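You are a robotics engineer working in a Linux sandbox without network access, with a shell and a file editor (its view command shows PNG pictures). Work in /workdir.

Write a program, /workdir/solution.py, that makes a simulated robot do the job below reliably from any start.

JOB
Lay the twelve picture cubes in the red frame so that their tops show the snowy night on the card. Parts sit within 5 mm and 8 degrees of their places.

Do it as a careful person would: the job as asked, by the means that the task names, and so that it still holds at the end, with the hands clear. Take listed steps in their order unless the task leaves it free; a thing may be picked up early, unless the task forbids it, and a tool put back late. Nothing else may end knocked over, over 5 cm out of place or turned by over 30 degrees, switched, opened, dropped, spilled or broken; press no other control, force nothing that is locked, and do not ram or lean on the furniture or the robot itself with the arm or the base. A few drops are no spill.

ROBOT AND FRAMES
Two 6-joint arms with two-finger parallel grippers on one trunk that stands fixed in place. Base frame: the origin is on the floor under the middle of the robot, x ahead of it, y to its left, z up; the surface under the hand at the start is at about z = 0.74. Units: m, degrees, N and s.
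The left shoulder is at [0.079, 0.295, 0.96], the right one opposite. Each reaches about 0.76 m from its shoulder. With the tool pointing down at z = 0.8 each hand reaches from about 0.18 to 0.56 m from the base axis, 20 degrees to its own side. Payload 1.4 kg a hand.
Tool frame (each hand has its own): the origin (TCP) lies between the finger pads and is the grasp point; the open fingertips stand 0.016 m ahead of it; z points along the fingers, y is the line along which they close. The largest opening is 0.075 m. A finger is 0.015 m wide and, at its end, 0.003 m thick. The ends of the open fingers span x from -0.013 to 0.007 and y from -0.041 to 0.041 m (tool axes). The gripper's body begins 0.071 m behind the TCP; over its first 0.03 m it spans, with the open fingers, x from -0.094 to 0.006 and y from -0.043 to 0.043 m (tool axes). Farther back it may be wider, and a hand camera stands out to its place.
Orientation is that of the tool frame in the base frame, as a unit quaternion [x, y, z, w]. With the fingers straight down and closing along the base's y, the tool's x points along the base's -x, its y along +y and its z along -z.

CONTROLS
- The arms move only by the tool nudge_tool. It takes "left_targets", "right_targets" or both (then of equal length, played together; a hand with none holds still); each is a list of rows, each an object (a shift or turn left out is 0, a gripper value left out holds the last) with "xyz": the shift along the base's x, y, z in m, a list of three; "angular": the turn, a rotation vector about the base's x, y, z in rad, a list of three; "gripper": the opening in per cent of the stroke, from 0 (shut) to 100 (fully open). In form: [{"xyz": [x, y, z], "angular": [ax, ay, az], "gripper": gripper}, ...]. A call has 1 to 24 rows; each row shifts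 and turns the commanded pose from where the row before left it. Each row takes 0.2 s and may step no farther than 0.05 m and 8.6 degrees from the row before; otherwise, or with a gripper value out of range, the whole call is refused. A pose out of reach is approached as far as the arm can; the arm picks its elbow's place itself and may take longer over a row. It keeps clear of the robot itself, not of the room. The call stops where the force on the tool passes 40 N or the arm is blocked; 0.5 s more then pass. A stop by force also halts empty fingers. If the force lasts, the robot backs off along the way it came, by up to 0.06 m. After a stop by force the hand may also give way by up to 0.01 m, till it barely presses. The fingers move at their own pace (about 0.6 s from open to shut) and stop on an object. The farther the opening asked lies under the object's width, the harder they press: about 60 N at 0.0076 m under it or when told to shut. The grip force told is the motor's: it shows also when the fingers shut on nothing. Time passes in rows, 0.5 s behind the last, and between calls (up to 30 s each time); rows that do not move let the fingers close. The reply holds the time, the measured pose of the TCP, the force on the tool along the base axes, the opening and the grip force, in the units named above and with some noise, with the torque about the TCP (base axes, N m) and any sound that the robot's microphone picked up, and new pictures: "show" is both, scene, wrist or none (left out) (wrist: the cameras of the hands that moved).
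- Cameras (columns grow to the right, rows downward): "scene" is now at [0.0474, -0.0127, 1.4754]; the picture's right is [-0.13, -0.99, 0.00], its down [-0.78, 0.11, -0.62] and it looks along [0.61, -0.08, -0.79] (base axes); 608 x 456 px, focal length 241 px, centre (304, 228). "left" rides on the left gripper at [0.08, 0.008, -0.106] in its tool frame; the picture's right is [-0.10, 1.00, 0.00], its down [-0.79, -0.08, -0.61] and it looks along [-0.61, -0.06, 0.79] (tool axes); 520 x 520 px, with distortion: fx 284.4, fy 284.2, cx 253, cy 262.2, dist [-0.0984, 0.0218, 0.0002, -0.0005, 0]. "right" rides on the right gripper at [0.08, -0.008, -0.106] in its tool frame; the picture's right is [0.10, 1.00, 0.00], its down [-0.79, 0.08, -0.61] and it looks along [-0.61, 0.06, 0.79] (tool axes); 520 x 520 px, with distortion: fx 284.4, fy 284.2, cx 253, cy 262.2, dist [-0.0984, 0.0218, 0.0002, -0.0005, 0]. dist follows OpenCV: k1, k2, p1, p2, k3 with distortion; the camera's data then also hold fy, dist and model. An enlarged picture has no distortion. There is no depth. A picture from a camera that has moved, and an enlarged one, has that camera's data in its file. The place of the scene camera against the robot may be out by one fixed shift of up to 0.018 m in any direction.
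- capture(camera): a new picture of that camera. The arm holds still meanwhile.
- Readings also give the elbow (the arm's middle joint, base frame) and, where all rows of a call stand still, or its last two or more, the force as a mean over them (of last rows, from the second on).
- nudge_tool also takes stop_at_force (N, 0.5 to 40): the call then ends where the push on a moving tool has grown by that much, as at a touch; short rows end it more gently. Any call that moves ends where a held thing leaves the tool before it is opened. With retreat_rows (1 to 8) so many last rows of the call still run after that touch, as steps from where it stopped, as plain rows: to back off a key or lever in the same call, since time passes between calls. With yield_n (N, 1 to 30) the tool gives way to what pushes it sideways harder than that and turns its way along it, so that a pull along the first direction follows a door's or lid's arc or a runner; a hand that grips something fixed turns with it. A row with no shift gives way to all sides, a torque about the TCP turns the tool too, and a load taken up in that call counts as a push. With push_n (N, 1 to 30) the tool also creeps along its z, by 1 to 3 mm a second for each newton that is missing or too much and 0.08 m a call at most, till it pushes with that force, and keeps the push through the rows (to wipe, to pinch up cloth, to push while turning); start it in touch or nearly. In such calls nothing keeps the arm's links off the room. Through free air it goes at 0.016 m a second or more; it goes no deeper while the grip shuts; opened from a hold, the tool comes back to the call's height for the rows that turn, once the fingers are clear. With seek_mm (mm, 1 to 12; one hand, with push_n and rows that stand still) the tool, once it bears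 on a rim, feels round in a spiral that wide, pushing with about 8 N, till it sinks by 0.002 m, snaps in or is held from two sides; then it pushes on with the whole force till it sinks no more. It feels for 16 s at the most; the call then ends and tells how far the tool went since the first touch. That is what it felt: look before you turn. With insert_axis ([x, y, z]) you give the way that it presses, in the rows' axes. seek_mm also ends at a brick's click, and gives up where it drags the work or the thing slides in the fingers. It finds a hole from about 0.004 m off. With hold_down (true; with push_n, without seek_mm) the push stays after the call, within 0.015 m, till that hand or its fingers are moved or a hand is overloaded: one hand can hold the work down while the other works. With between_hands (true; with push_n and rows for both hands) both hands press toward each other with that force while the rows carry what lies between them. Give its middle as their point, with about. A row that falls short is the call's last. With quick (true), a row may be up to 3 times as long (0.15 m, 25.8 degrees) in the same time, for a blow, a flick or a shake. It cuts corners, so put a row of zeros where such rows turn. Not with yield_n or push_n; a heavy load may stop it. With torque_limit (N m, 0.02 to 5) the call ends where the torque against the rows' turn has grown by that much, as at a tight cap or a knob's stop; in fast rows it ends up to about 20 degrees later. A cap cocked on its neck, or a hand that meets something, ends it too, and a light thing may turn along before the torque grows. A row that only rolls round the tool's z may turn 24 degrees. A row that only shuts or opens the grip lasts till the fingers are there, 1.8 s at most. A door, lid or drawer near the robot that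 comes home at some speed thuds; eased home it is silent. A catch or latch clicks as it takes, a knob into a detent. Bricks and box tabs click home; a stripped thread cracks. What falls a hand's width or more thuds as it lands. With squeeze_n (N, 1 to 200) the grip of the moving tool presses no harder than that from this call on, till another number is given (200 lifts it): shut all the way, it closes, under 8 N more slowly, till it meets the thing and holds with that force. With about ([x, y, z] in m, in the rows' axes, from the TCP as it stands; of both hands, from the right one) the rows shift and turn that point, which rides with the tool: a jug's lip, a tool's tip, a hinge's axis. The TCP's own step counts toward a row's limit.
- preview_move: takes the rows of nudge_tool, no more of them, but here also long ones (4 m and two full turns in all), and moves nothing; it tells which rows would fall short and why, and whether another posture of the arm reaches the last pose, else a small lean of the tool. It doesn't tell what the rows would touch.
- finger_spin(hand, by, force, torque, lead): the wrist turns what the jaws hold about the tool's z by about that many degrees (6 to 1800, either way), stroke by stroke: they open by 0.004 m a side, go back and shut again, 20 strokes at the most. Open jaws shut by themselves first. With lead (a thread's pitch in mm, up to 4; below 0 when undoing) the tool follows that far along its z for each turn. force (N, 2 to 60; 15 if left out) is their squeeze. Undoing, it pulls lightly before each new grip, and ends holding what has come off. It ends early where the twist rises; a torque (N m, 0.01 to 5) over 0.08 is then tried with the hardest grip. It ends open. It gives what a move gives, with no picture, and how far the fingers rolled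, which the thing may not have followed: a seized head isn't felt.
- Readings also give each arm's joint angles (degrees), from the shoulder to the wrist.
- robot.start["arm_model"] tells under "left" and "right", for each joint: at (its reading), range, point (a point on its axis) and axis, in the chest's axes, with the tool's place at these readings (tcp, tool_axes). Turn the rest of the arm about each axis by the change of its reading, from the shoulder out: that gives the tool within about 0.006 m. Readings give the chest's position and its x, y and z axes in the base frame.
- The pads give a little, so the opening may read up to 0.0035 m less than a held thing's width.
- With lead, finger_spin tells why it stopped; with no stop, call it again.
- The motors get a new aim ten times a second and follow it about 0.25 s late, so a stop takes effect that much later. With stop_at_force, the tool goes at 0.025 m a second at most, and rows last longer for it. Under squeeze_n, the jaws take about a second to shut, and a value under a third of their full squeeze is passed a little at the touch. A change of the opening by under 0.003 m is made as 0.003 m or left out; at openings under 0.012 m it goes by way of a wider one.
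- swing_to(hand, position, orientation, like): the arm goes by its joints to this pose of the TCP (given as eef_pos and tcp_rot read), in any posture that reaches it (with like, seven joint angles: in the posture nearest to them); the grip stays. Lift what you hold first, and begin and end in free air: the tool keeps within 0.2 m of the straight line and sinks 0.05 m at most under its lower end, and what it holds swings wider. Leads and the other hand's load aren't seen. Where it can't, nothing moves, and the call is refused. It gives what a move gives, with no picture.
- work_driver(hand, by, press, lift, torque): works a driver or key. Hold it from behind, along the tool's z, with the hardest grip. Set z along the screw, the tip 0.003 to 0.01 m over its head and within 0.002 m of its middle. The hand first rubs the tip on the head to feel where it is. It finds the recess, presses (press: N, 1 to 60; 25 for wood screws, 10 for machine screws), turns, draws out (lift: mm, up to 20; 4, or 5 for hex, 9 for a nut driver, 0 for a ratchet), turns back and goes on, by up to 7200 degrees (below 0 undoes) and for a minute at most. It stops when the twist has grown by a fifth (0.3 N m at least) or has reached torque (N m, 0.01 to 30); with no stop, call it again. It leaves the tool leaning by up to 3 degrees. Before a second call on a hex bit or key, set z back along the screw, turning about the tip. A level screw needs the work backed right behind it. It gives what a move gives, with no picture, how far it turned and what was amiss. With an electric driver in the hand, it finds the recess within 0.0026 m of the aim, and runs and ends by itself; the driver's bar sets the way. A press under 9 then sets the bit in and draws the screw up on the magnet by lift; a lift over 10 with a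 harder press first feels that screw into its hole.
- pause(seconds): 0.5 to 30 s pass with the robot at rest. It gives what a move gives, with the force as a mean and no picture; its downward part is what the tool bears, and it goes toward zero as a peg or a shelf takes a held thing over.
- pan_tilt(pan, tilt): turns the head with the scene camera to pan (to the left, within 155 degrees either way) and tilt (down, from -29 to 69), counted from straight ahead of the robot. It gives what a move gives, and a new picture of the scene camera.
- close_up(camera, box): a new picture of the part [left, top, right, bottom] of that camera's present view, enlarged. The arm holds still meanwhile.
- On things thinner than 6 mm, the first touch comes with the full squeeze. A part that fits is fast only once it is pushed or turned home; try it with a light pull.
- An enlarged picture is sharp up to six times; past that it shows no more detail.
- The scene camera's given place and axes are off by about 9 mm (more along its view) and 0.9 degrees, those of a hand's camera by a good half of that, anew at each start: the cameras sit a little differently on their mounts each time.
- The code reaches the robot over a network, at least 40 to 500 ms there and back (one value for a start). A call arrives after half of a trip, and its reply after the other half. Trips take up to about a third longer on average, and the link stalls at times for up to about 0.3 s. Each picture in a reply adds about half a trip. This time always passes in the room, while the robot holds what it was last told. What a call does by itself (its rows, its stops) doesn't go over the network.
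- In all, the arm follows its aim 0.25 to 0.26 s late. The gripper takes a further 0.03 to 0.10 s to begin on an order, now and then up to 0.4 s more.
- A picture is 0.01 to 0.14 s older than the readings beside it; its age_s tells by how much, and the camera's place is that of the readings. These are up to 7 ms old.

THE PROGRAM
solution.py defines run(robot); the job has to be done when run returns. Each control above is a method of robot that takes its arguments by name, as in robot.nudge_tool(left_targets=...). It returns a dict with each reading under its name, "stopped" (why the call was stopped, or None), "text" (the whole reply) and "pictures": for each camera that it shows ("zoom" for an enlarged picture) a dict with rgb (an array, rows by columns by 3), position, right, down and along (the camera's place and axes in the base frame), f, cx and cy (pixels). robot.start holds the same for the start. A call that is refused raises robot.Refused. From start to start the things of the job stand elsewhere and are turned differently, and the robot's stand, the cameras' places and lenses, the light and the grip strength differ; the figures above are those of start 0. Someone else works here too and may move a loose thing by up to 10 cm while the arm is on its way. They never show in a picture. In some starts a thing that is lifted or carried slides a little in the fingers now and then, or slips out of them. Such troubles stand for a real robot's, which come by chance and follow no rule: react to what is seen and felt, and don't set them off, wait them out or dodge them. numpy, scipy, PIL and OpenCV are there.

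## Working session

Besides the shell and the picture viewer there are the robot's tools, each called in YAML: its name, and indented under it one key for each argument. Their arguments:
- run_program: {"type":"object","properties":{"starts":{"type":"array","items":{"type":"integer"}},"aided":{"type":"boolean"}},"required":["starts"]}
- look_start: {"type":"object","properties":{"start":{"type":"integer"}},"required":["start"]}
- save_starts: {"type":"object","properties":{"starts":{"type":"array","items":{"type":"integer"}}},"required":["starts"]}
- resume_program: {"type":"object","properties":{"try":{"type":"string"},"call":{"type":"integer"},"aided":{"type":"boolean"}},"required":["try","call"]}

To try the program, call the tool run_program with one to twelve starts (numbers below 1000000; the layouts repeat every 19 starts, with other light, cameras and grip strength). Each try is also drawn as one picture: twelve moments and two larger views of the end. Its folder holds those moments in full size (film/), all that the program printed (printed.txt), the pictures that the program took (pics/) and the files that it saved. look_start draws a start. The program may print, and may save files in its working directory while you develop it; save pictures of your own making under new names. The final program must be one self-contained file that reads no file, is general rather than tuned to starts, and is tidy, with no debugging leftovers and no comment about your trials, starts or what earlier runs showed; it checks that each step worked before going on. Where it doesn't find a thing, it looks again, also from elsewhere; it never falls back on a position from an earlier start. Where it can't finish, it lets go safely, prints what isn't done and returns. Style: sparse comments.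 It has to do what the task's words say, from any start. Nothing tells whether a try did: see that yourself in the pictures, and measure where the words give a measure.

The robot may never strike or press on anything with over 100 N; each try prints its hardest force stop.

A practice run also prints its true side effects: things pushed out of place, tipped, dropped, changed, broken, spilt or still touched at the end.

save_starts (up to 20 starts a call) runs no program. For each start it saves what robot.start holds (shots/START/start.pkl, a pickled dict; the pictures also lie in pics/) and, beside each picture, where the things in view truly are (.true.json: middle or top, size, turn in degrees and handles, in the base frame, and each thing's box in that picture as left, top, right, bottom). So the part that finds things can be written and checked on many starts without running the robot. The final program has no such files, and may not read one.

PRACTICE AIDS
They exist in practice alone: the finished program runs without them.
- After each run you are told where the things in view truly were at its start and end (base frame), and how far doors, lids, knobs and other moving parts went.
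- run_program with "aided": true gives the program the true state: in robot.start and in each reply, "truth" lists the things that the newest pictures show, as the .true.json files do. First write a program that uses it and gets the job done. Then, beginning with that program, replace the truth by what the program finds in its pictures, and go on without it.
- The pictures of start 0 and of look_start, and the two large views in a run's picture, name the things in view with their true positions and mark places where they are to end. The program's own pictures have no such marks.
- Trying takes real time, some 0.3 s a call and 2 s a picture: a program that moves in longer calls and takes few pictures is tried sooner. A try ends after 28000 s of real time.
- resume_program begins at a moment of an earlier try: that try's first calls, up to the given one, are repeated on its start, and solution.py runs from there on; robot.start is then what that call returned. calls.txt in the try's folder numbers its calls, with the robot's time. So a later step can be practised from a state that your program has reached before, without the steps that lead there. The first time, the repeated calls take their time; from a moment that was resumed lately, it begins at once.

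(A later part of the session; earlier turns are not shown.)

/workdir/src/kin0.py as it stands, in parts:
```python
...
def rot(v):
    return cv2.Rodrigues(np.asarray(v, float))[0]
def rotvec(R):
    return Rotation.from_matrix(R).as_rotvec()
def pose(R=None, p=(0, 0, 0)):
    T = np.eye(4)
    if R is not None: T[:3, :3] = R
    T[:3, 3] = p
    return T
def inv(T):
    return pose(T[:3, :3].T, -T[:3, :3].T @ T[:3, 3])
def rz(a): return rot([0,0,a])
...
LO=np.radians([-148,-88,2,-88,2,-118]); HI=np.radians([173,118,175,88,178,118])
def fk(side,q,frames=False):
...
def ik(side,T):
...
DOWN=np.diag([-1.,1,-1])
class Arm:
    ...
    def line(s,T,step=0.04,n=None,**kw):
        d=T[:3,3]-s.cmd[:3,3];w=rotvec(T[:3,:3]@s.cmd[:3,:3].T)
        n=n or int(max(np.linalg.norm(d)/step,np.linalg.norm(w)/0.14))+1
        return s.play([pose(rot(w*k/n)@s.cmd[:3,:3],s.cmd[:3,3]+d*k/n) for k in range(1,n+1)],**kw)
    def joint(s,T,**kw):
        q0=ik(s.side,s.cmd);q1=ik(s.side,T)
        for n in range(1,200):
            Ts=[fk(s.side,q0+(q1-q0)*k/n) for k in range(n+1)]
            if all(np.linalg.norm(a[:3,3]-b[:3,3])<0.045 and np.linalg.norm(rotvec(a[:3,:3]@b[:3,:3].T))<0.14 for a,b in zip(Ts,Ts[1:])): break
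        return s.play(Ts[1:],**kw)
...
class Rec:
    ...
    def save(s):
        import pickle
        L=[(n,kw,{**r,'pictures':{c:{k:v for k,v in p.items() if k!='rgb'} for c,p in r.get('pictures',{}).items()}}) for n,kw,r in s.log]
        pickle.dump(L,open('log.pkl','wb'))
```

View /workdir/v/a.png

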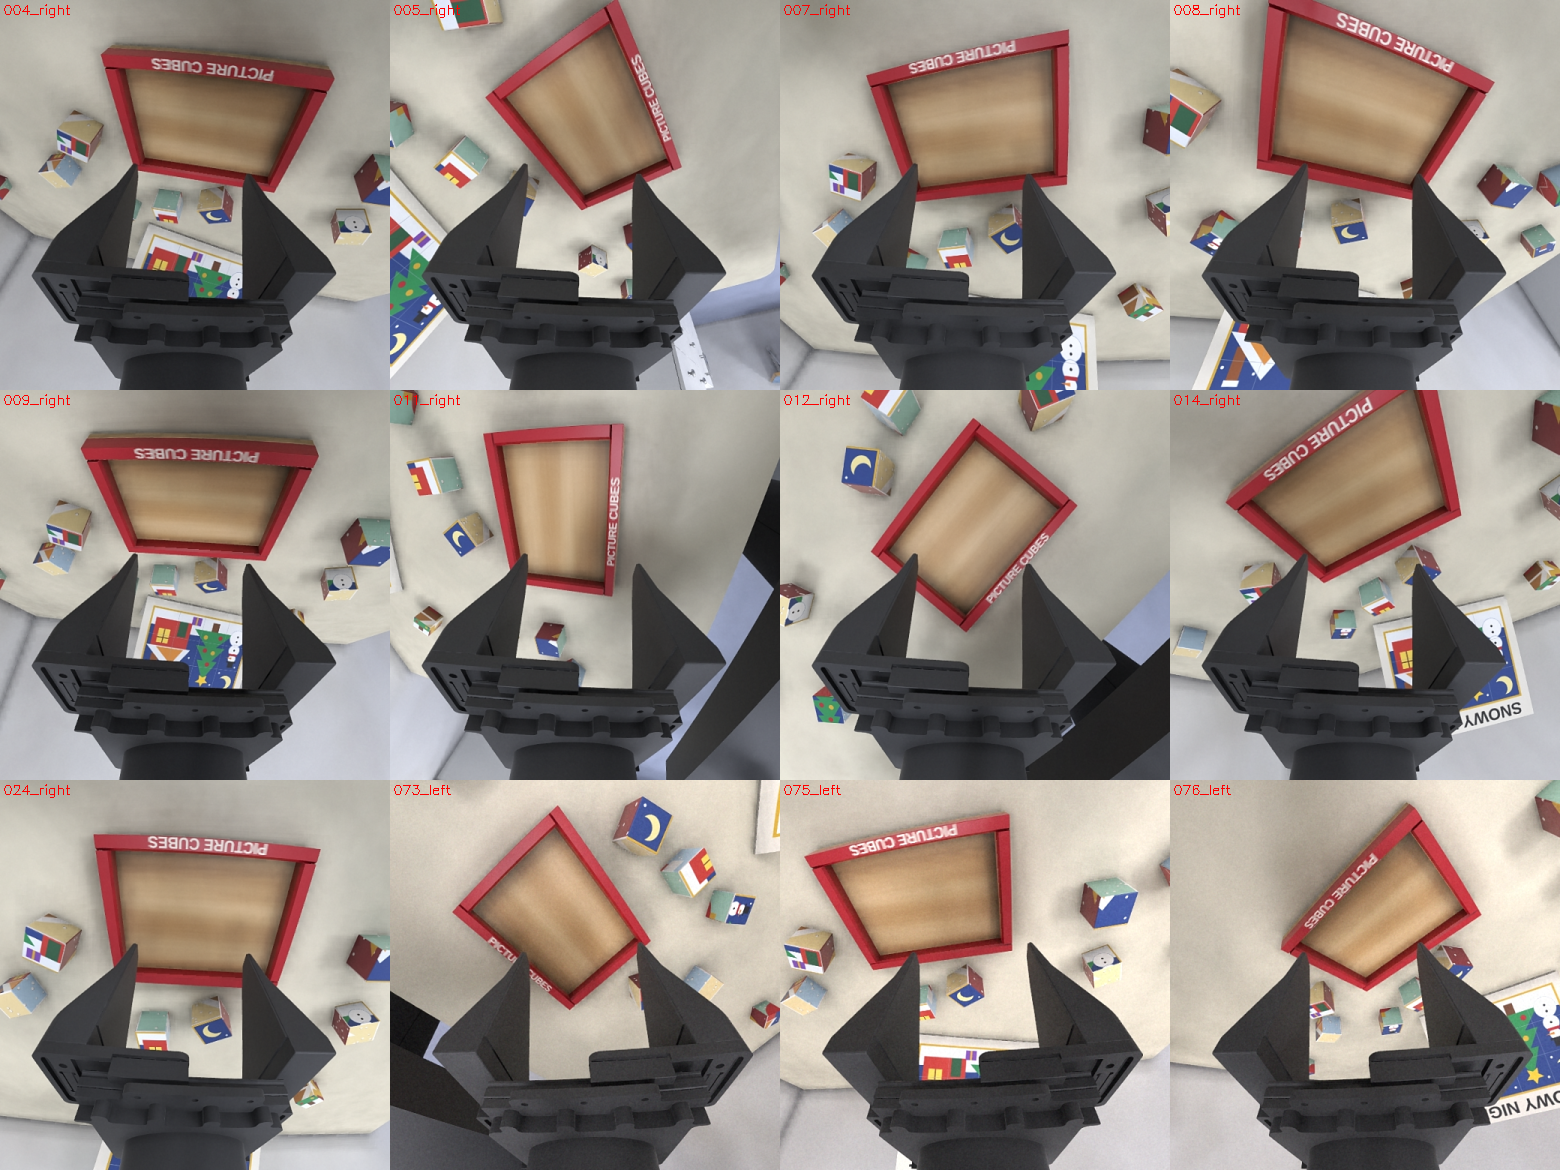

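```bash
cd /workdir; head -12 runs/004_start0/calls.txt; cat > devlib.py <<'E'
import pickle,glob,json,os,cv2,numpy as np
def load(run):
    """log entries with their pictures re-attached"""
    L=pickle.load(open(f'runs/{run}/log.pkl','rb'))
    files={}
    for f in sorted(glob.glob(f'runs/{run}/pics/*.png')):
        files.setdefault(os.path.basename(f)[:-4].split('_')[1],[]).append(f)
    for k in files: files[k].sort(key=lambda f:int(os.path.basename(f).split('_')[0]))
    idx={k:0 for k in files}
    for n,kw,r in L:
        for c,p in r.get('pictures',{}).items():
            p['file']=files[c][idx[c]];idx[c]+=1
    return L
def rgb(p):
    if 'rgb' not in p: return cv2.imread(p['file'])[...,::-1].copy()
    return p['rgb']
E
cat > t5.py <<'E'
import sys;sys.path.insert(0,'src')
from kin0 import *
from devlib import *
from scipy.optimize import least_squares
np.set_printoptions(precision=2,suppress=True,linewidth=200)
class View:
    def __init__(s,p):
        s.img=rgb(p).astype(np.float32);s.f=np.array([p['f'],p.get('fy',p['f'])]);s.c=np.array([p['cx'],p['cy']])-float(os.environ.get('OFF',0.5))
        s.d=p.get('dist',np.zeros(5));s.T=pose(Rotation.from_matrix(np.c_[p['right'],p['down'],p['along']]).as_matrix(),p['position'])
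    def px(s,P):
        x=P[...,0]/P[...,2];y=P[...,1]/P[...,2];r=x*x+y*y;k1,k2,p1,p2,k3=s.d;g=1+r*(k1+r*(k2+r*k3))
        return np.stack([x*g+2*p1*x*y+p2*(r+2*x*x),y*g+p1*(r+2*y*y)+2*p2*x*y],-1)*s.f+s.c
    def at(s,uv): return cv2.remap(s.img,uv[...,0].astype(np.float32),uv[...,1].astype(np.float32),cv2.INTER_LINEAR)
def tf(T,P): return P@T[:3,:3].T+T[:3,3]
def pts(g,kinds,eye):
    ix,iy,zb,cw,ch,ox,oy,zt,zb2=g
    out=[]
    for ax,sg,inner,mode,t in kinds:
        o=(ox,oy)[ax];i=(ix,iy)[ax]
        d,z={0:(o,zt),1:(o,zb2),2:(i,zb),3:(i,zt-ch),4:(i+cw,zt)}[mode]
        p=[0,0,z];p[ax]=sg*d;p[1-ax]=t;out.append(p)
    return np.array(out)
G0=np.array([81.5,61.5,6,3,3,93.5,73.5,24,6])/1000
def kinds(eye,g):
    K=[]
    for ax in (0,1):
        for sg in (-1,1):
            e=eye[ax]*sg;o=g[5+ax];i=g[ax]
            for t in np.arange(-1,1.01,0.05): K.append((ax,sg,0,1 if e>o else 0,t*(g[6-ax]-0.003)))
            m=2 if e<i else (3 if (e-i)<(eye[2]-0.024)*g[3]/g[4] else 4)
            for t in np.arange(-1,1.01,0.05): K.append((ax,sg,1,m,t*(g[1-ax]-0.006)))
    return K
def red(c): return (c[...,0]-np.maximum(c[...,1],c[...,2]))/(c.sum(-1)+20)
def measure(v,X,g,L):
    eye=inv(X)[:3,3];K=kinds(eye,g);P=pts(g,K,eye)
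    tan=np.array([[k[0],1-k[0],0] for k in K])*1e-3
    nr=np.array([[1-k[0],k[0],0] for k in K])*np.array([k[1]*(1-2*k[2]) for k in K])[:,None]*1e-3
    u=v.px(tf(X,P));t=v.px(tf(X,P+tan))-u;n=np.c_[t[:,1],-t[:,0]];n/=np.linalg.norm(n,axis=1)[:,None]
    n*=np.sign(((v.px(tf(X,P+nr))-u)*n).sum(1))[:,None]
    s=np.arange(-L-4,L+4.1,0.5);pr=v.at(u[:,None]+s[None,:,None]*n[:,None]);rd=red(pr)
    gr=np.linalg.norm(pr[:,2:]-pr[:,:-2],axis=2)
    ok=(rd[:,:-10]>0.22)&(rd[:,10:]<0.17)&(pr[:,10:,0]>85)
    sc=gr[:,4:-4]*ok;j=sc.argmax(1);good=sc.max(1)>10
    r=np.arange(len(j));a,b,c=gr[r,j+3],gr[r,j+4],gr[r,j+5];good&=(b>=a)&(b>=c)
    off=s[j+5]+0.5*np.clip(0.5*(a-c)/np.minimum(a-2*b+c,-1e-6),-1,1)
    return [k for k,o in zip(K,good) if o],(u+off[:,None]*n)[good],n[good]
def upd(X,x): return X@pose(rot(x[:3]),x[3:])
def solve(v,X,g,K,m,n,sc):
    P=pts(g,K,None)
    r=least_squares(lambda x:((v.px(tf(upd(X,x),P))-m)*n).sum(1),np.zeros(6),loss='cauchy',f_scale=sc,x_scale=[1,1,1,.1,.1,.1])
    return upd(X,r.x),r.fun
if __name__=='__main__':
  data=[]
  for run in sys.argv[1:]:
    L=load(run);fr=[t for t in L[0][2]['truth'] if 'frame' in t['name']][0]
    F=pose(rz(np.radians(fr['yaw'])),fr['centre'][:2]+[0.74])
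    for n,kw,r in L[1:]:
        for h in ('right','left'):
            if h not in r['pictures']: continue
            v=View(r['pictures'][h]);X=inv(v.T)@F
            for Ls,sc in [(30,8),(25,5),(15,3),(8,1.5),(4,.7),(3,.4),(2,.4)]:
                K,m,nn=measure(v,X,G0,Ls);X,res=solve(v,X,G0,K,m,nn,sc)
            data.append(dict(run=run,h=h,v=v,X=X,K=K,m=m,n=nn,r=r,F=F,res=res,kw=kw))
  sub=[d for d in data if len(d['kw'][d['h']+'_targets'])>1 and len(d['K'])>150]
  g=G0.copy();free=[0,1,2,3,4,8]
  for it in range(3):
    A=[];b=[]
    for d in sub:
        d['K'],d['m'],d['n']=measure(d['v'],d['X'],g,2);d['X'],d['res']=solve(d['v'],d['X'],g,d['K'],d['m'],d['n'],.4)
        def f(x):
            gg=g.copy();gg[free]+=x[7:]
            return ((d['v'].px(tf(upd(d['X'],x),pts(gg,d['K'],None)))-d['m'])*d['n']).sum(1)+x[6]*1000 if 0 else ((d['v'].px(tf(upd(d['X'],x[:6]),pts(gg,d['K'],None)))-d['m'])*d['n']).sum(1)+x[6]*1000
        r0=f(np.zeros(13));J=np.array([(f(e*1e-5)-r0)/1e-5 for e in np.eye(13)]).T
        w=1/np.sqrt(1+(r0/.5)**2);J*=w[:,None];r0=r0*w
        Pp=np.eye(len(r0))-J[:,:6]@np.linalg.pinv(J[:,:6]);A.append(Pp@J[:,6:]);b.append(Pp@r0)
    x=-np.linalg.lstsq(np.vstack(A),np.concatenate(b),rcond=1e-6)[0];g[free]+=x[1:];print('bias px',x[0]*1000,g*1000,np.median([np.median(abs(d['res'])) for d in sub]))
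  for d in data:
        d['K'],d['m'],d['n']=measure(d['v'],d['X'],g,2);d['X'],d['res']=solve(d['v'],d['X'],g,d['K'],d['m'],d['n'],.4)
  pickle.dump([{k:(v if k!='v' else v.T) for k,v in d.items()} for d in data],open('cal.pkl','wb'))
  for d in sub[:28:2]:
    C=d['F']@inv(d['X']);print(d['h'],len(d['K']),np.median(abs(d['res'])).round(2),(C[:3,3]-d['v'].T[:3,3])*1000,np.degrees(rotvec(C[:3,:3]@d['v'].T[:3,:3].T)))
E
time python3 t5.py 004_start0 004_start1
```

```text
1 2.1 s nudge_tool
2 3.8 s nudge_tool
3 4.0 s capture
4 7.8 s nudge_tool
5 10.3 s nudge_tool
6 12.9 s nudge_tool
7 14.8 s nudge_tool
8 16.6 s nudge_tool
9 19.8 s nudge_tool
10 21.8 s nudge_tool
11 27.0 s nudge_tool
12 29.0 s nudge_tool
bias px -0.3028920676536251 [81.56 61.41  8.3   3.    1.98 93.5  73.5  24.    9.04] 0.4617161333464711
bias px -0.2723614512110371 [81.54 61.39  8.73  3.    2.05 93.5  73.5  24.    9.43] 0.34102063411333866
bias px -0.34442095316889243 [81.48 61.33  8.68  3.    2.16 93.5  73.5  24.    9.49] 0.2870187812592984
right 229 0.28 [ 2.72 -7.71  4.72] [-0.24  2.52 -1.83]
right 269 0.33 [10.61 -3.59  7.75] [-0.54  2.72 -2.54]
right 272 0.3 [ 2.54 -9.9   2.03] [-0.27  2.68 -1.59]
right 282 0.29 [  9.31 -14.88  -2.9 ] [ 0.05  2.61 -2.56]
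right 215 0.3 [ 4.24 -7.07  6.61] [-0.37  3.02 -2.72]
right 261 0.39 [ 3.93 -6.44  7.35] [-0.31  3.33 -2.24]
right 256 0.37 [ 8.98 -8.22  5.05] [ 1.06  3.48 -3.02]
right 270 0.33 [ 6.23 -3.9   7.74] [-0.72  2.84 -2.41]
left 280 0.3 [1.35 1.56 2.27] [ 0.79  0.48 -2.2 ]
left 262 0.45 [ 5.43  6.74 -2.  ] [-0.51  0.   -2.19]
left 274 0.29 [-1.52  6.9   0.58] [ 1.37 -0.37 -2.06]
left 277 0.29 [2.91 2.66 1.76] [ 0.83  0.78 -1.76]
left 265 0.36 [0.23 8.23 2.36] [ 0.39 -0.57 -2.18]
left 269 0.35 [0.25 3.61 0.72] [ 0.31 -0.06 -2.22]
real	0m10.530s
user	0m11.704s
sys	0m0.578s
```

```bash
cd /workdir; python3 -c "
import cv2,numpy as np
a=cv2.imread('runs/003_start0/pics/007_zoom.png')[50:200,160:360];b=cv2.imread('runs/003_start0/pics/007_zoom.png')[320:470,30:230]
c=cv2.imread('runs/003_start0/pics/002_zoom.png')[70:220,380:580];d=cv2.imread('runs/003_start0/pics/002_zoom.png')[270:420,380:580]
m=np.vstack([np.hstack([a,b]),np.hstack([c,d])]);cv2.imwrite('v/a.png',cv2.resize(m,None,fx=3.2,fy=3.2,interpolation=cv2.INTER_CUBIC))"
```

```text
(no output)
```

View /workdir/v/a.png

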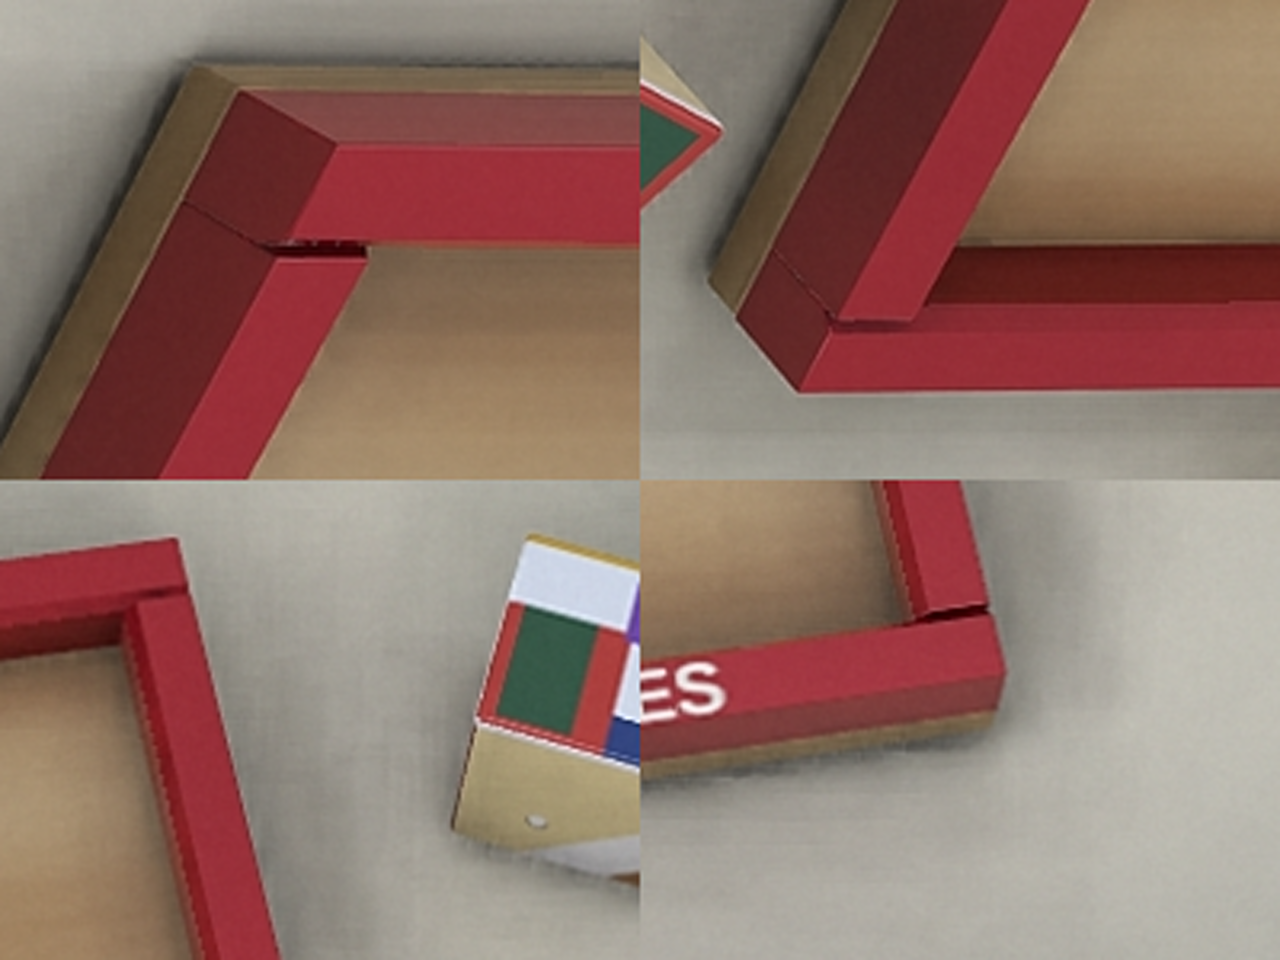

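```bash
cd /workdir; cat > t6.py <<'E'
from t5 import *
import t5
data=pickle.load(open('cal.pkl','rb'))
sub=[d for d in data if len(d['kw'][d['h']+'_targets'])>1 and len(d['K'])>150]
for d in sub: d['v']=View(d['r']['pictures'][d['h']])
g=np.array([81.5,61.5,8,2,3,93.5,73.5,24,8])/1000
for free,cam in [([],[]),([0,1,2,3,4,8],[]),([0,1,2,3,4,8],[0,1]),([0,1,2,3,4,8],[0,1,2,3,4])]:
  g=np.array([81.5,61.5,8,2,3,93.5,73.5,24,8])/1000;cp=np.zeros(5)
  def setv(v,p,c):
      v.c=np.array([p['cx'],p['cy']])-0.5+c[:2]*1000;v.f=np.array([p['f'],p['fy']])*(1+c[2]);v.d=np.array(p['dist'])+[c[3],c[4],0,0,0]
  for it in range(4):
    A=[];b=[];nf=len(free)
    for d in sub:
        p=d['r']['pictures'][d['h']];setv(d['v'],p,cp)
        d['K'],d['m'],d['n']=measure(d['v'],d['X'],g,2);d['X'],d['res']=solve(d['v'],d['X'],g,d['K'],d['m'],d['n'],.4)
        def f(x):
            gg=g.copy();gg[free]+=x[7:7+nf];c=cp.copy();c[cam]+=x[7+nf:];setv(d['v'],p,c)
            return ((d['v'].px(tf(upd(d['X'],x[:6]),pts(gg,d['K'],None)))-d['m'])*d['n']).sum(1)+x[6]*1000
        N=7+nf+len(cam);r0=f(np.zeros(N));J=np.array([(f(e*1e-5)-r0)/1e-5 for e in np.eye(N)]).T
        w=1/np.sqrt(1+(r0/.5)**2);J*=w[:,None];r0=r0*w
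        Pp=np.eye(len(r0))-J[:,:6]@np.linalg.pinv(J[:,:6]);A.append(Pp@J[:,6:]);b.append(Pp@r0)
    x=-np.linalg.lstsq(np.vstack(A),np.concatenate(b),rcond=1e-6)[0];g[free]+=x[1:1+nf];cp[cam]+=x[1+nf:]
  print('bias px',round(x[0]*1000,2),g*1000,cp*1000,np.median([np.median(abs(d['res'])) for d in sub]))
  R={}
  for d in sub:
    for k,r in zip(d['K'],d['res']): R.setdefault((k[0],k[3]),[]).append(r)
  print({k:(len(v),round(float(np.median(v)),2),round(float(np.median(abs(v-np.median(v)))),2)) for k,v in sorted(R.items())})
print(sub[3]['res'][:120])
E
python3 t6.py
```

```text
bias px -0.42 [81.5 61.5  8.   2.   3.  93.5 73.5 24.   8. ] [0. 0. 0. 0. 0.] 0.3531629051438111
{(0, 0): (3371, 0.23, 0.21), (0, 1): (538, 0.2, 0.21), (0, 2): (3223, 0.7, 0.36), (0, 3): (655, 0.18, 0.21), (0, 4): (37, 0.46, 0.17), (1, 0): (2467, 0.39, 0.33), (1, 1): (677, 0.11, 0.2), (1, 2): (2809, 0.35, 0.28), (1, 3): (852, 0.07, 0.17), (1, 4): (63, 0.31, 0.16)}
bias px -0.33 [81.43 61.26  8.79  0.72  4.14 93.5  73.5  24.   10.65] [0. 0. 0. 0. 0.] 0.3280965134411314
{(0, 0): (3372, 0.23, 0.18), (0, 1): (555, 0.27, 0.23), (0, 2): (3214, 0.43, 0.25), (0, 3): (601, 0.16, 0.17), (0, 4): (92, 0.51, 0.29), (1, 0): (2451, 0.35, 0.25), (1, 1): (676, 0.11, 0.19), (1, 2): (2810, 0.37, 0.25), (1, 3): (736, 0.1, 0.16), (1, 4): (156, 0.69, 0.42)}
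bias px -0.33 [81.43 61.26  8.8   0.65  4.35 93.5  73.5  24.   10.79] [0.54 0.33 0.   0.   0.  ] 0.3263913896773116
{(0, 0): (3368, 0.24, 0.19), (0, 1): (544, 0.24, 0.24), (0, 2): (3255, 0.43, 0.24), (0, 3): (583, 0.18, 0.19), (0, 4): (97, 0.54, 0.37), (1, 0): (2458, 0.36, 0.25), (1, 1): (680, 0.12, 0.19), (1, 2): (2800, 0.36, 0.25), (1, 3): (719, 0.14, 0.18), (1, 4): (182, 0.47, 0.46)}
bias px -0.34 [81.46 61.27  8.75  0.93  3.51 93.5  73.5  24.   10.3 ] [ 0.87 -0.82 -0.97  3.56 -1.08] 0.2923259346590943
{(0, 0): (3391, 0.23, 0.17), (0, 1): (493, 0.23, 0.21), (0, 2): (3256, 0.4, 0.21), (0, 3): (336, 0.14, 0.14), (0, 4): (380, 0.58, 0.72), (1, 0): (2468, 0.34, 0.24), (1, 1): (661, 0.12, 0.18), (1, 2): (2806, 0.33, 0.22), (1, 3): (369, 0.18, 0.16), (1, 4): (536, 0.12, 0.24)}
[ 0.1   0.24  0.24  0.21  0.09  0.13  0.08  0.11  0.    0.08  0.16  0.25  0.38  0.21  0.28  0.28  0.14  0.24  0.36  0.25  0.46  0.24  0.49  0.28  0.25  0.59  0.34  0.32  0.37  0.41  0.56  0.44  0.45
  0.68  0.53  0.35  0.36  0.48  0.51  0.55  0.52  0.54  0.59  0.49  0.52  0.47  0.31  0.31  0.27  0.37  0.54  0.54  0.27  0.3   0.47  0.39  0.23  0.46  0.46  0.25  0.29  0.24  0.33  0.4   0.22  0.45
  0.19  0.37  0.25 -0.26  0.24 -0.08 -0.14 -0.09  0.09 -0.13 -0.07  0.16 -0.27  0.21 -0.18  0.24 -0.17  0.18 -0.22  0.2  -0.04  0.07 -0.19 -0.18  0.2   0.19 -0.14  0.2  -0.01 -0.15  0.15  0.19 -0.26
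 -0.15  0.08  0.25  0.34  0.49 -0.07  0.19  0.24  0.19  2.67  3.29  2.01 -0.15  0.21  3.41  3.24  3.65  3.67  3.44  3.05  2.96]
```

```bash
cd /workdir; cat > t7.py <<'E'
from t5 import *
data=pickle.load(open('cal.pkl','rb'))
g=np.array([81.5,61.5,8,2,3,93.5,73.5,24,8])/1000
def T_of(r,h): return pose(Rotation.from_quat(r[h+'_tcp_rot']).as_matrix(),r[h+'_eef_pos'])
for gam in (1,2.2):
  R={}
  for d in data:
    v=View(d['r']['pictures'][d['h']]);raw=v.img
    K,m,n=measure(v,d['X'],g,3)
    for it in range(2):
      K,m,n=measure(v,d['X'],g,2)
      v.img=(raw/255)**gam*255
      s=np.arange(-3,3.1,.25);pr=v.at(m[:,None]+s[None,:,None]*n[:,None]);v.img=raw
      a=pr[:,:4].mean(1);b=pr[:,-4:].mean(1);w=((pr-a[:,None])*(b-a)[:,None]).sum(2)/((b-a)**2).sum(1)[:,None]
      m=m+n*((0.5-w).sum(1)*.25)[:,None]
      d['X'],res=solve(v,d['X'],g,K,m,n,.3)
    d['K']=K;d['res']=res
    for k,r in zip(K,res): R.setdefault((k[0],k[3]),[]).append(r)
  print({k:(round(float(np.median(v)),2),round(float(np.median(abs(v-np.median(v)))),2)) for k,v in sorted(R.items())})
pickle.dump(data,open('cal2.pkl','wb'))
E
python3 t7.py
cat > t8.py <<'E'
from t5 import *
data=pickle.load(open('cal2.pkl','rb'))
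def T_of(r,h): return pose(Rotation.from_quat(r[h+'_tcp_rot']).as_matrix(),r[h+'_eef_pos'])
def grav(side,q):
    T,F=fk(side,q,True);s=-side
    ms=[(1,1.5,[0,0,.13]),(2,1.0,[-.05,0,.12]),(3,.45,[-.02,0,.05]),(4,.4,[0,0,0]),(5,.6,[0,s*.07,0])]
    ax=[[0,0,s],[0,1,0],[0,1,0],[0,1,0],[s,0,0],[0,1,0]]
    return np.array([sum(np.cross(tf(F[k],np.array(c))-F[j][:3,3],[0,0,-9.81*m])@(F[j][:3,:3]@ax[j]) for k,m,c in ms if k>=j) for j in range(6)])
for run in sorted(set(d['run'] for d in data)):
  for h,side in [('right',-1),('left',1)]:
    D=[d for d in data if d['run']==run and d['h']==h and len(d['kw'][h+'_targets'])>1 and len(d['K'])>120 and np.median(abs(d['res']))<.4]
    for d in D:
        d['T']=T_of(d['r'],h);d['q']=ik(side,d['T']);d['M']=inv(d['T'])@d['v'];d['g']=grav(side,d['q'])
        rows=d['kw'][h+'_targets'][-1];Tp=pose(rot(-np.array(rows['angular']))@d['T'][:3,:3],d['T'][:3,3]-rows['xyz']);qp=ik(side,Tp);d['dir']=np.sign(d['q']-qp)
    M=D[0]['M']
    for name in ['none','mount','off','off+flex','off+flex+lash','tool']:
        def res(x,pr=True):
            o=[]
            for d in D:
                q=d['q'].copy()
                if 'off' in name: q=q+x[:6]
                if 'flex' in name: q=q+x[15:21]*d['g']
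                if 'lash' in name: q=q+x[21:27]*d['dir']
                T=fk(side,q)
                if name=='tool': T=pose(rot(x[:3])@T[:3,:3],T[:3,3]+x[3:6]*.2)
                C=T@M@pose(rot(x[6:9]),x[9:12]) if name!='none' else T@M
                F=d['F']@pose(rz(x[12]),[x[13],x[14],0]);Ct=F@inv(d['X'])
                Tt=Ct@inv(M);Tm=C@inv(M)
                o+=list((Tt[:3,3]-Tm[:3,3])*1000)+list(np.degrees(rotvec(Tt[:3,:3]@Tm[:3,:3].T))*3)
            return np.r_[o,x/np.r_[[.05]*6,[.01]*3,[.005]*3,.006,.0005,.0005,[.02]*12]] if pr else np.array(o).reshape(-1,6)/[1,1,1,3,3,3]
        x=least_squares(res,np.zeros(27),x_scale=.01).x;r=res(x,False)
        print(run,h,len(D),name,'rms',np.sqrt((r**2).mean(0)))
        if 'off' in name: print('     off',np.degrees(x[:6]),'mount',np.degrees(x[6:9]),x[9:12]*1000,'flex',np.degrees(x[15:21]),'lash',np.degrees(x[21:27]))
    if h=='right':
        S=[d for d in data if d['run']==run and d['h']==h and len(d['kw'][h+'_targets'])==1]
        E=np.array([np.r_[((d['F']@inv(d['X'])@inv(M))[:3,3]-T_of(d['r'],h)[:3,3])*1000,np.degrees(rotvec((d['F']@inv(d['X'])@inv(M))[:3,:3]@T_of(d['r'],h)[:3,:3].T))] for d in S]);print('small steps: true-read mean',E.mean(0),'std',E.std(0),'ptp',np.ptp(E,axis=0))
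E
python3 t8.py
```

```text
{(0, 0): (0.12, 0.09), (0, 1): (0.14, 0.25), (0, 2): (0.72, 0.39), (0, 3): (0.12, 0.2), (0, 4): (0.88, 0.09), (1, 0): (0.24, 0.29), (1, 1): (0.11, 0.18), (1, 2): (0.31, 0.24), (1, 3): (-0.08, 0.15), (1, 4): (1.21, 0.12)}
{(0, 0): (0.12, 0.1), (0, 1): (0.16, 0.21), (0, 2): (0.38, 0.18), (0, 3): (0.32, 0.37), (0, 4): (0.31, 0.2), (1, 0): (0.19, 0.16), (1, 1): (0.13, 0.18), (1, 2): (0.25, 0.17), (1, 3): (0.01, 0.28), (1, 4): (1.27, 0.26)}
004_start0 right 15 none rms [2.58 3.98 3.16 0.4  2.94 0.62]
004_start0 right 15 mount rms [2.11 3.36 2.91 1.32 1.57 0.55]
004_start0 right 15 off rms [1.7  1.61 1.16 0.31 0.3  0.28]
     off [-1.99  0.81 -0.33  2.13 -1.83  1.8 ] mount [-0.32 -0.2  -0.03] [-0.87  2.   -4.2 ] flex [0. 0. 0. 0. 0. 0.] lash [0. 0. 0. 0. 0. 0.]
004_start0 right 15 off+flex rms [1.42 1.35 0.98 0.33 0.29 0.25]
     off [-1.95  2.13  0.49  2.45 -1.6   1.95] mount [-0.41  0.05  0.17] [-0.95  0.77 -3.58] flex [ 0.   -0.1  -0.35  1.73 -0.23  0.  ] lash [0. 0. 0. 0. 0. 0.]
004_start0 right 15 off+flex+lash rms [1.23 1.23 0.96 0.33 0.26 0.18]
     off [-1.94  2.26 -0.56  2.4  -1.52  1.91] mount [-0.43  0.15  0.24] [-0.82  1.76 -4.06] flex [ 0.   -0.1  -0.11  1.26 -0.35 -0.  ] lash [-0.17 -0.03 -0.06 -0.15 -0.11 -0.09]
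004_start0 right 15 tool rms [1.77 2.07 2.6  0.41 0.36 0.38]
small steps: true-read mean [ 1.21 -9.31  3.94 -0.43  2.49 -2.64] std [0.49 0.76 0.18 0.07 0.08 0.12] ptp [1.74 2.83 0.64 0.29 0.32 0.45]
004_start0 left 13 none rms [2.28 1.98 1.73 0.89 0.46 0.34]
004_start0 left 13 mount rms [1.58 1.71 1.33 0.3  0.32 0.23]
004_start0 left 13 off rms [1.03 1.09 1.11 0.2  0.24 0.26]
     off [-0.1   0.47  0.53 -0.77 -0.12 -2.27] mount [ 0.13 -0.1   0.14] [-2.73  5.5  -4.39] flex [0. 0. 0. 0. 0. 0.] lash [0. 0. 0. 0. 0. 0.]
004_start0 left 13 off+flex rms [0.93 0.99 1.08 0.21 0.26 0.27]
     off [-0.09  0.08  0.92 -0.81 -0.14 -2.28] mount [ 0.1  -0.09  0.14] [-2.62  4.93 -3.64] flex [ 0.    0.04 -0.11  0.69 -0.52  0.  ] lash [0. 0. 0. 0. 0. 0.]
004_start0 left 13 off+flex+lash rms [1.   0.95 0.87 0.21 0.23 0.23]
     off [-0.1   0.07 -0.5  -0.76 -0.11 -2.31] mount [ 0.05 -0.15  0.1 ] [-2.68  5.52 -4.24] flex [-0.    0.05  0.16  0.5  -0.24 -0.  ] lash [-0.08 -0.02  0.14  0.1   0.   -0.05]
004_start0 left 13 tool rms [1.21 1.28 1.35 0.23 0.22 0.25]
004_start1 right 15 none rms [4.93 2.86 4.08 2.44 1.65 0.62]
004_start1 right 15 mount rms [4.26 2.25 1.95 1.28 1.29 0.36]
004_start1 right 15 off rms [3.35 2.04 1.71 0.67 0.63 0.4 ]
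     off [-0.64  1.35  0.04  0.36  0.71 -3.13] mount [ 0.55 -0.21 -0.34] [ 0.24 11.81 -7.22] flex [0. 0. 0. 0. 0. 0.] lash [0. 0. 0. 0. 0. 0.]
004_start1 right 15 off+flex rms [3.12 1.72 1.81 0.65 0.57 0.4 ]
     off [-0.67 -0.22  2.17  0.92  0.58 -3.18] mount [ 0.5  -0.35 -0.46] [ 0.5   7.23 -3.02] flex [-0.    0.13 -0.63  2.88  0.04  0.  ] lash [0. 0. 0. 0. 0. 0.]
004_start1 right 15 off+flex+lash rms [2.67 1.28 1.76 0.61 0.59 0.41]
     off [-0.57  0.16  2.2   1.    0.63 -2.88] mount [ 0.33 -0.41 -0.47] [-0.06  9.15 -4.03] flex [ 0.    0.12 -0.61  1.79  0.73  0.  ] lash [-0.28  0.01  0.09 -0.17 -0.25 -0.12]
004_start1 right 15 tool rms [3.7  1.97 2.   0.69 0.58 0.43]
small steps: true-read mean [ 4.54 -8.86  2.99 -1.54  1.66  1.81] std [0.39 0.71 0.28 0.12 0.07 0.14] ptp [1.69 2.32 1.15 0.59 0.28 0.55]
004_start1 left 14 none rms [2.1  3.56 1.38 0.87 1.83 0.44]
004_start1 left 14 mount rms [1.11 2.15 1.31 0.83 0.99 0.45]
004_start1 left 14 off rms [1.2  2.18 1.25 0.73 0.34 0.35]
     off [ 0.42 -0.52  1.02 -1.48  0.83 -1.63] mount [-0.14 -0.45 -0.26] [-0.44 -2.4  -2.93] flex [0. 0. 0. 0. 0. 0.] lash [0. 0. 0. 0. 0. 0.]
004_start1 left 14 off+flex rms [1.25 2.14 1.16 0.71 0.3  0.35]
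     off [ 0.39 -0.98  0.51 -1.54  0.73 -1.65] mount [-0.15 -0.45 -0.25] [-0.44 -3.66 -1.27] flex [0.   0.02 0.1  0.76 1.79 0.  ] lash [0. 0. 0. 0. 0. 0.]
004_start1 left 14 off+flex+lash rms [1.2  1.93 1.14 0.74 0.31 0.24]
     off [ 0.38 -1.38  0.7  -1.45  0.78 -1.65] mount [-0.1  -0.45 -0.25] [-0.58 -4.61 -0.67] flex [-0.    0.04  0.06  0.76  1.43 -0.  ] lash [ 0.07 -0.01  0.   -0.07 -0.1  -0.28]
004_start1 left 14 tool rms [1.09 2.16 1.27 0.75 0.37 0.41]
```

```bash
cd /workdir; cat > t9.py <<'E'
from t5 import *
data=pickle.load(open('cal2.pkl','rb'))
def T_of(r,h): return pose(Rotation.from_quat(r[h+'_tcp_rot']).as_matrix(),r[h+'_eef_pos'])
run='004_start1';h='right'
S=[d for d in data if d['run']==run and d['h']==h and len(d['kw'][h+'_targets'])==1]
M=inv(T_of(S[0]['r'],h))@S[0]['v'];c=np.zeros(3)
T0=S[0]['F']@inv(S[0]['X'])@inv(M);R0=T_of(S[0]['r'],h)
for d in S:
    T=d['F']@inv(d['X'])@inv(M);R=T_of(d['r'],h);c+=d['kw'][h+'_targets'][0]['xyz']
    print((c*1000).round(),'read',((R-R0)[:3,3]*1000).round(1),'true',((T-T0)[:3,3]*1000).round(1),'dq',np.degrees(ik(-1,T)-ik(-1,R)-ik(-1,T0)+ik(-1,R0)).round(2))
E
python3 t9.py
```

```text
[1. 0. 0.] read [0. 0. 0.] true [0. 0. 0.] dq [0. 0. 0. 0. 0. 0.]
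[2. 0. 0.] read [0.9 0.6 0.3] true [1.2 0.3 0.1] dq [-0.06 -0.07  0.14 -0.18 -0.05 -0.06]
[3. 0. 0.] read [1.9 1.  0.6] true [2.1 0.8 0.6] dq [-0.02 -0.06  0.07 -0.13  0.03 -0.  ]
[4. 0. 0.] read [ 3.6  1.3 -0.6] true [ 3.8  1.3 -0.5] dq [-0.02 -0.   -0.05 -0.06 -0.06 -0.12]
[5. 0. 0.] read [ 4.4  1.8 -0.6] true [ 4.6  1.6 -0.5] dq [-0.03  0.01 -0.09 -0.02 -0.04 -0.11]
[6. 0. 0.] read [ 5.1  2.1 -0.1] true [ 5.4  1.8 -0.6] dq [-0.08 -0.02  0.09 -0.23 -0.13 -0.16]
[5. 0. 0.] read [6.2 2.4 0.7] true [6.3 1.8 0.3] dq [-0.15 -0.02  0.08 -0.16 -0.29 -0.27]
[4. 0. 0.] read [6.3 2.5 0.7] true [6.2 1.9 0.4] dq [-0.08  0.05 -0.05 -0.01 -0.11 -0.16]
[3. 0. 0.] read [ 3.6  0.8 -2.3] true [ 3.5  0.6 -2.4] dq [-0.03  0.12 -0.2   0.13 -0.1  -0.2 ]
[2. 0. 0.] read [ 1.1  0.2 -4.8] true [ 1.3 -0.4 -4.6] dq [-0.08  0.17 -0.33  0.3   0.01  0.  ]
[1. 0. 0.] read [ 0.4 -0.1 -5.7] true [-0.1 -0.5 -6.2] dq [0.07 0.04 0.05 0.05 0.27 0.2 ]
[0. 0. 0.] read [-0.6 -0.1 -6.4] true [-0.9 -1.3 -7.1] dq [-0.08 -0.01  0.2  -0.06  0.13  0.01]
[0. 1. 0.] read [-0.9 -0.4 -6.5] true [-0.8 -1.3 -7. ] dq [-0.09 -0.06  0.23 -0.17  0.08  0.01]
[0. 2. 0.] read [-1.1  0.3 -6.6] true [-0.9 -1.2 -7.1] dq [-0.16 -0.18  0.41 -0.3   0.11  0.05]
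[0. 3. 0.] read [-0.8  0.  -6.6] true [-0.7 -1.  -6.8] dq [-0.1  -0.01  0.07 -0.    0.11  0.12]
[0. 4. 0.] read [-1.5  0.9 -6.3] true [-0.7 -0.9 -6.7] dq [-0.22  0.05  0.01 -0.02  0.13  0.05]
[0. 5. 0.] read [-1.3  1.7 -6. ] true [-0.3 -0.6 -6.4] dq [-0.28  0.11 -0.1   0.09  0.16  0.  ]
[0. 6. 0.] read [-1.   2.1 -5.7] true [ 0.2 -0.1 -5.9] dq [-0.29  0.1  -0.13  0.09  0.14  0.09]
[0. 5. 0.] read [-0.9  2.2 -5.6] true [ 0.2  0.1 -5.8] dq [-0.28  0.07 -0.08  0.04  0.15  0.09]
[0. 4. 0.] read [-0.5  2.  -5.4] true [ 0.3  0.  -5.8] dq [-0.27  0.09 -0.06  0.07  0.06  0.11]
[0. 3. 0.] read [-0.1  1.7 -5.4] true [ 0.3  0.  -5.8] dq [-0.18  0.06 -0.03  0.08  0.14  0.07]
[0. 2. 0.] read [-0.2  1.7 -5.3] true [ 0.3  0.1 -5.7] dq [-0.18  0.1  -0.07  0.1   0.14  0.07]
[0. 1. 0.] read [ 0.3  0.9 -5.4] true [ 0.3  0.1 -5.7] dq [-0.05  0.1  -0.11  0.15  0.15  0.08]
[0. 0. 0.] read [ 0.2  0.9 -5.4] true [ 0.2  0.  -5.7] dq [-0.06  0.06 -0.04  0.08  0.15  0.06]
[0. 0. 1.] read [-0.2  0.  -5.4] true [-0.4 -0.1 -6.1] dq [ 0.05  0.1  -0.02  0.    0.19  0.22]
[0. 0. 2.] read [-0.1 -0.2 -5.3] true [-0.3 -0.4 -6.1] dq [-0.01  0.04  0.11 -0.11  0.06  0.17]
[0. 0. 3.] read [-0.1 -0.2 -5.3] true [-0.3 -0.2 -6. ] dq [ 0.06  0.13 -0.09  0.04  0.19  0.24]
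[0. 0. 4.] read [-0.1 -0.3 -5.1] true [-0.1 -0.3 -5.9] dq [ 0.04  0.16 -0.1   0.03  0.14  0.2 ]
[0. 0. 5.] read [-0.2 -0.1 -4.9] true [-0.2 -0.4 -5.8] dq [-0.03  0.05  0.12 -0.16  0.08  0.15]
[0. 0. 6.] read [-0.9 -0.1 -4.8] true [-0.5 -0.3 -5.6] dq [-0.01  0.12 -0.05 -0.09  0.16  0.16]
[0. 0. 5.] read [-1.3  1.1 -5. ] true [-0.4 -0.5 -5.5] dq [-0.19  0.13 -0.12  0.04  0.19  0.1 ]
[0. 0. 4.] read [-0.7 -0.2 -5. ] true [-0.4 -0.7 -5.4] dq [-0.08  0.03  0.04 -0.11  0.03  0.12]
[0. 0. 3.] read [-0.7  0.3 -5.1] true [-0.3 -0.4 -5.3] dq [-0.05  0.26 -0.4   0.32  0.19  0.13]
[0. 0. 2.] read [-0.7  0.  -5.3] true [-0.3 -0.5 -5.3] dq [-0.07  0.22 -0.38  0.29  0.07  0.11]
[0. 0. 1.] read [-0.5 -0.3 -5.3] true [-0.3 -0.5 -5.3] dq [-0.03  0.18 -0.32  0.25  0.06  0.14]
[0. 0. 0.] read [-0.9  1.1 -5.2] true [-0.4 -0.5 -5.4] dq [-0.19  0.19 -0.27  0.3   0.12  0.1 ]
```

```bash
cd /workdir; cat > src/e2.py <<'E'
def run(robot):
    robot=Rec(robot)
    try: main(robot)
    finally: robot.save()
def main(robot):
    L,R=Arm(robot,'left'),Arm(robot,'right')
    fr=[t for t in robot.start['truth'] if 'frame' in t['name']][0];c=np.array(fr['centre'])
    park=lambda a,**k:a.joint(pose(rz(a.side*0.7)@DOWN,[0.22,a.side*0.46,0.97]),**k)
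    for a in (L,R): park(a,show='wrist')
    p=robot.pan_tilt(pan=0,tilt=54)['pictures']['scene']
    P=np.array([[x,y,z] for x,z in ((0.17,0.74),(0.85,0.98)) for y in (-0.62,0.62)])-p['position']
    u=p['cx']+p['f']*(P@p['right'])/(P@p['along']);v=p['cy']+p['f']*(P@p['down'])/(P@p['along'])
    w,h=608/4*p['f']/300,456/4*p['f']/300
    for y in np.arange(v.min(),v.max(),h-2):
        for x in np.arange(max(u.min(),0),min(u.max(),608),w-2):
            x=min(x,608-w);robot.close_up(camera='scene',box=[x,y,x+w,y+h])
    for a in (L,R):
        a.joint(pose(DOWN,[0.33,a.side*0.2,0.93]),show='wrist')
        robot.close_up(camera=a.name,box=[150,120,360,330])
        a.line(a.cmd,grip=75,n=3,show='wrist')
        robot.close_up(camera=a.name,box=[150,120,360,330])
        a.line(a.cmd,grip=100,n=3)
        park(a)
    if abs(c[0]-0.473)<1e-3 and abs(c[1]+0.14)<1e-3:
        eye=np.array(p['position'])
        for pos,ax in [([0.45,-0.05,1.1],1),([0.45,-0.05,1.1],0)]:
            d=np.array(pos)-eye;d/=np.linalg.norm(d);best=None
            for sg in (1,-1):
              for a in np.arange(0,6.28,.1):
                e1=np.cross(d,[0,1,0]);e1/=np.linalg.norm(e1);z=rot(d*a)@e1
                Rm=np.c_[np.cross(sg*d,z),sg*d,z] if ax==1 else np.c_[sg*d,np.cross(z,sg*d),z]
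                T=pose(Rm,pos+Rm@[0,0,.07]);q=ik(-1,T)
                if q is None: continue
                m=min((q-LO).min(),(HI-q).min())
                if best is None or m>best[0]: best=(m,T)
            print(best[0]);R.joint(best[1])
            Q=np.array(pos)-eye;uu=p['cx']+p['f']*(Q@p['right'])/(Q@p['along']);vv=p['cy']+p['f']*(Q@p['down'])/(Q@p['along'])
            robot.close_up(camera='scene',box=[uu-90,vv-67,uu+90,vv+67])
        park(R)
    for t in robot.start['truth']:
        if t['name']=='picture cube' and t['centre'][0]<0.46:
            a=L if t['centre'][1]>0 else R
            T=pose(DOWN,np.array(t['centre'])+[0,0,0.06]);q=ik(a.side,T)
            if q is None or (q<LO+.05).any() or (q>HI-.05).any(): continue
            a.joint(pose(DOWN,T[:3,3]+[0,0,.05]));a.line(T,show='wrist')
            robot.close_up(camera=a.name,box=[170,110,340,280])
            park(a)
E
cat src/kin0.py src/e2.py > solution.py
```

```text
(no output)
```

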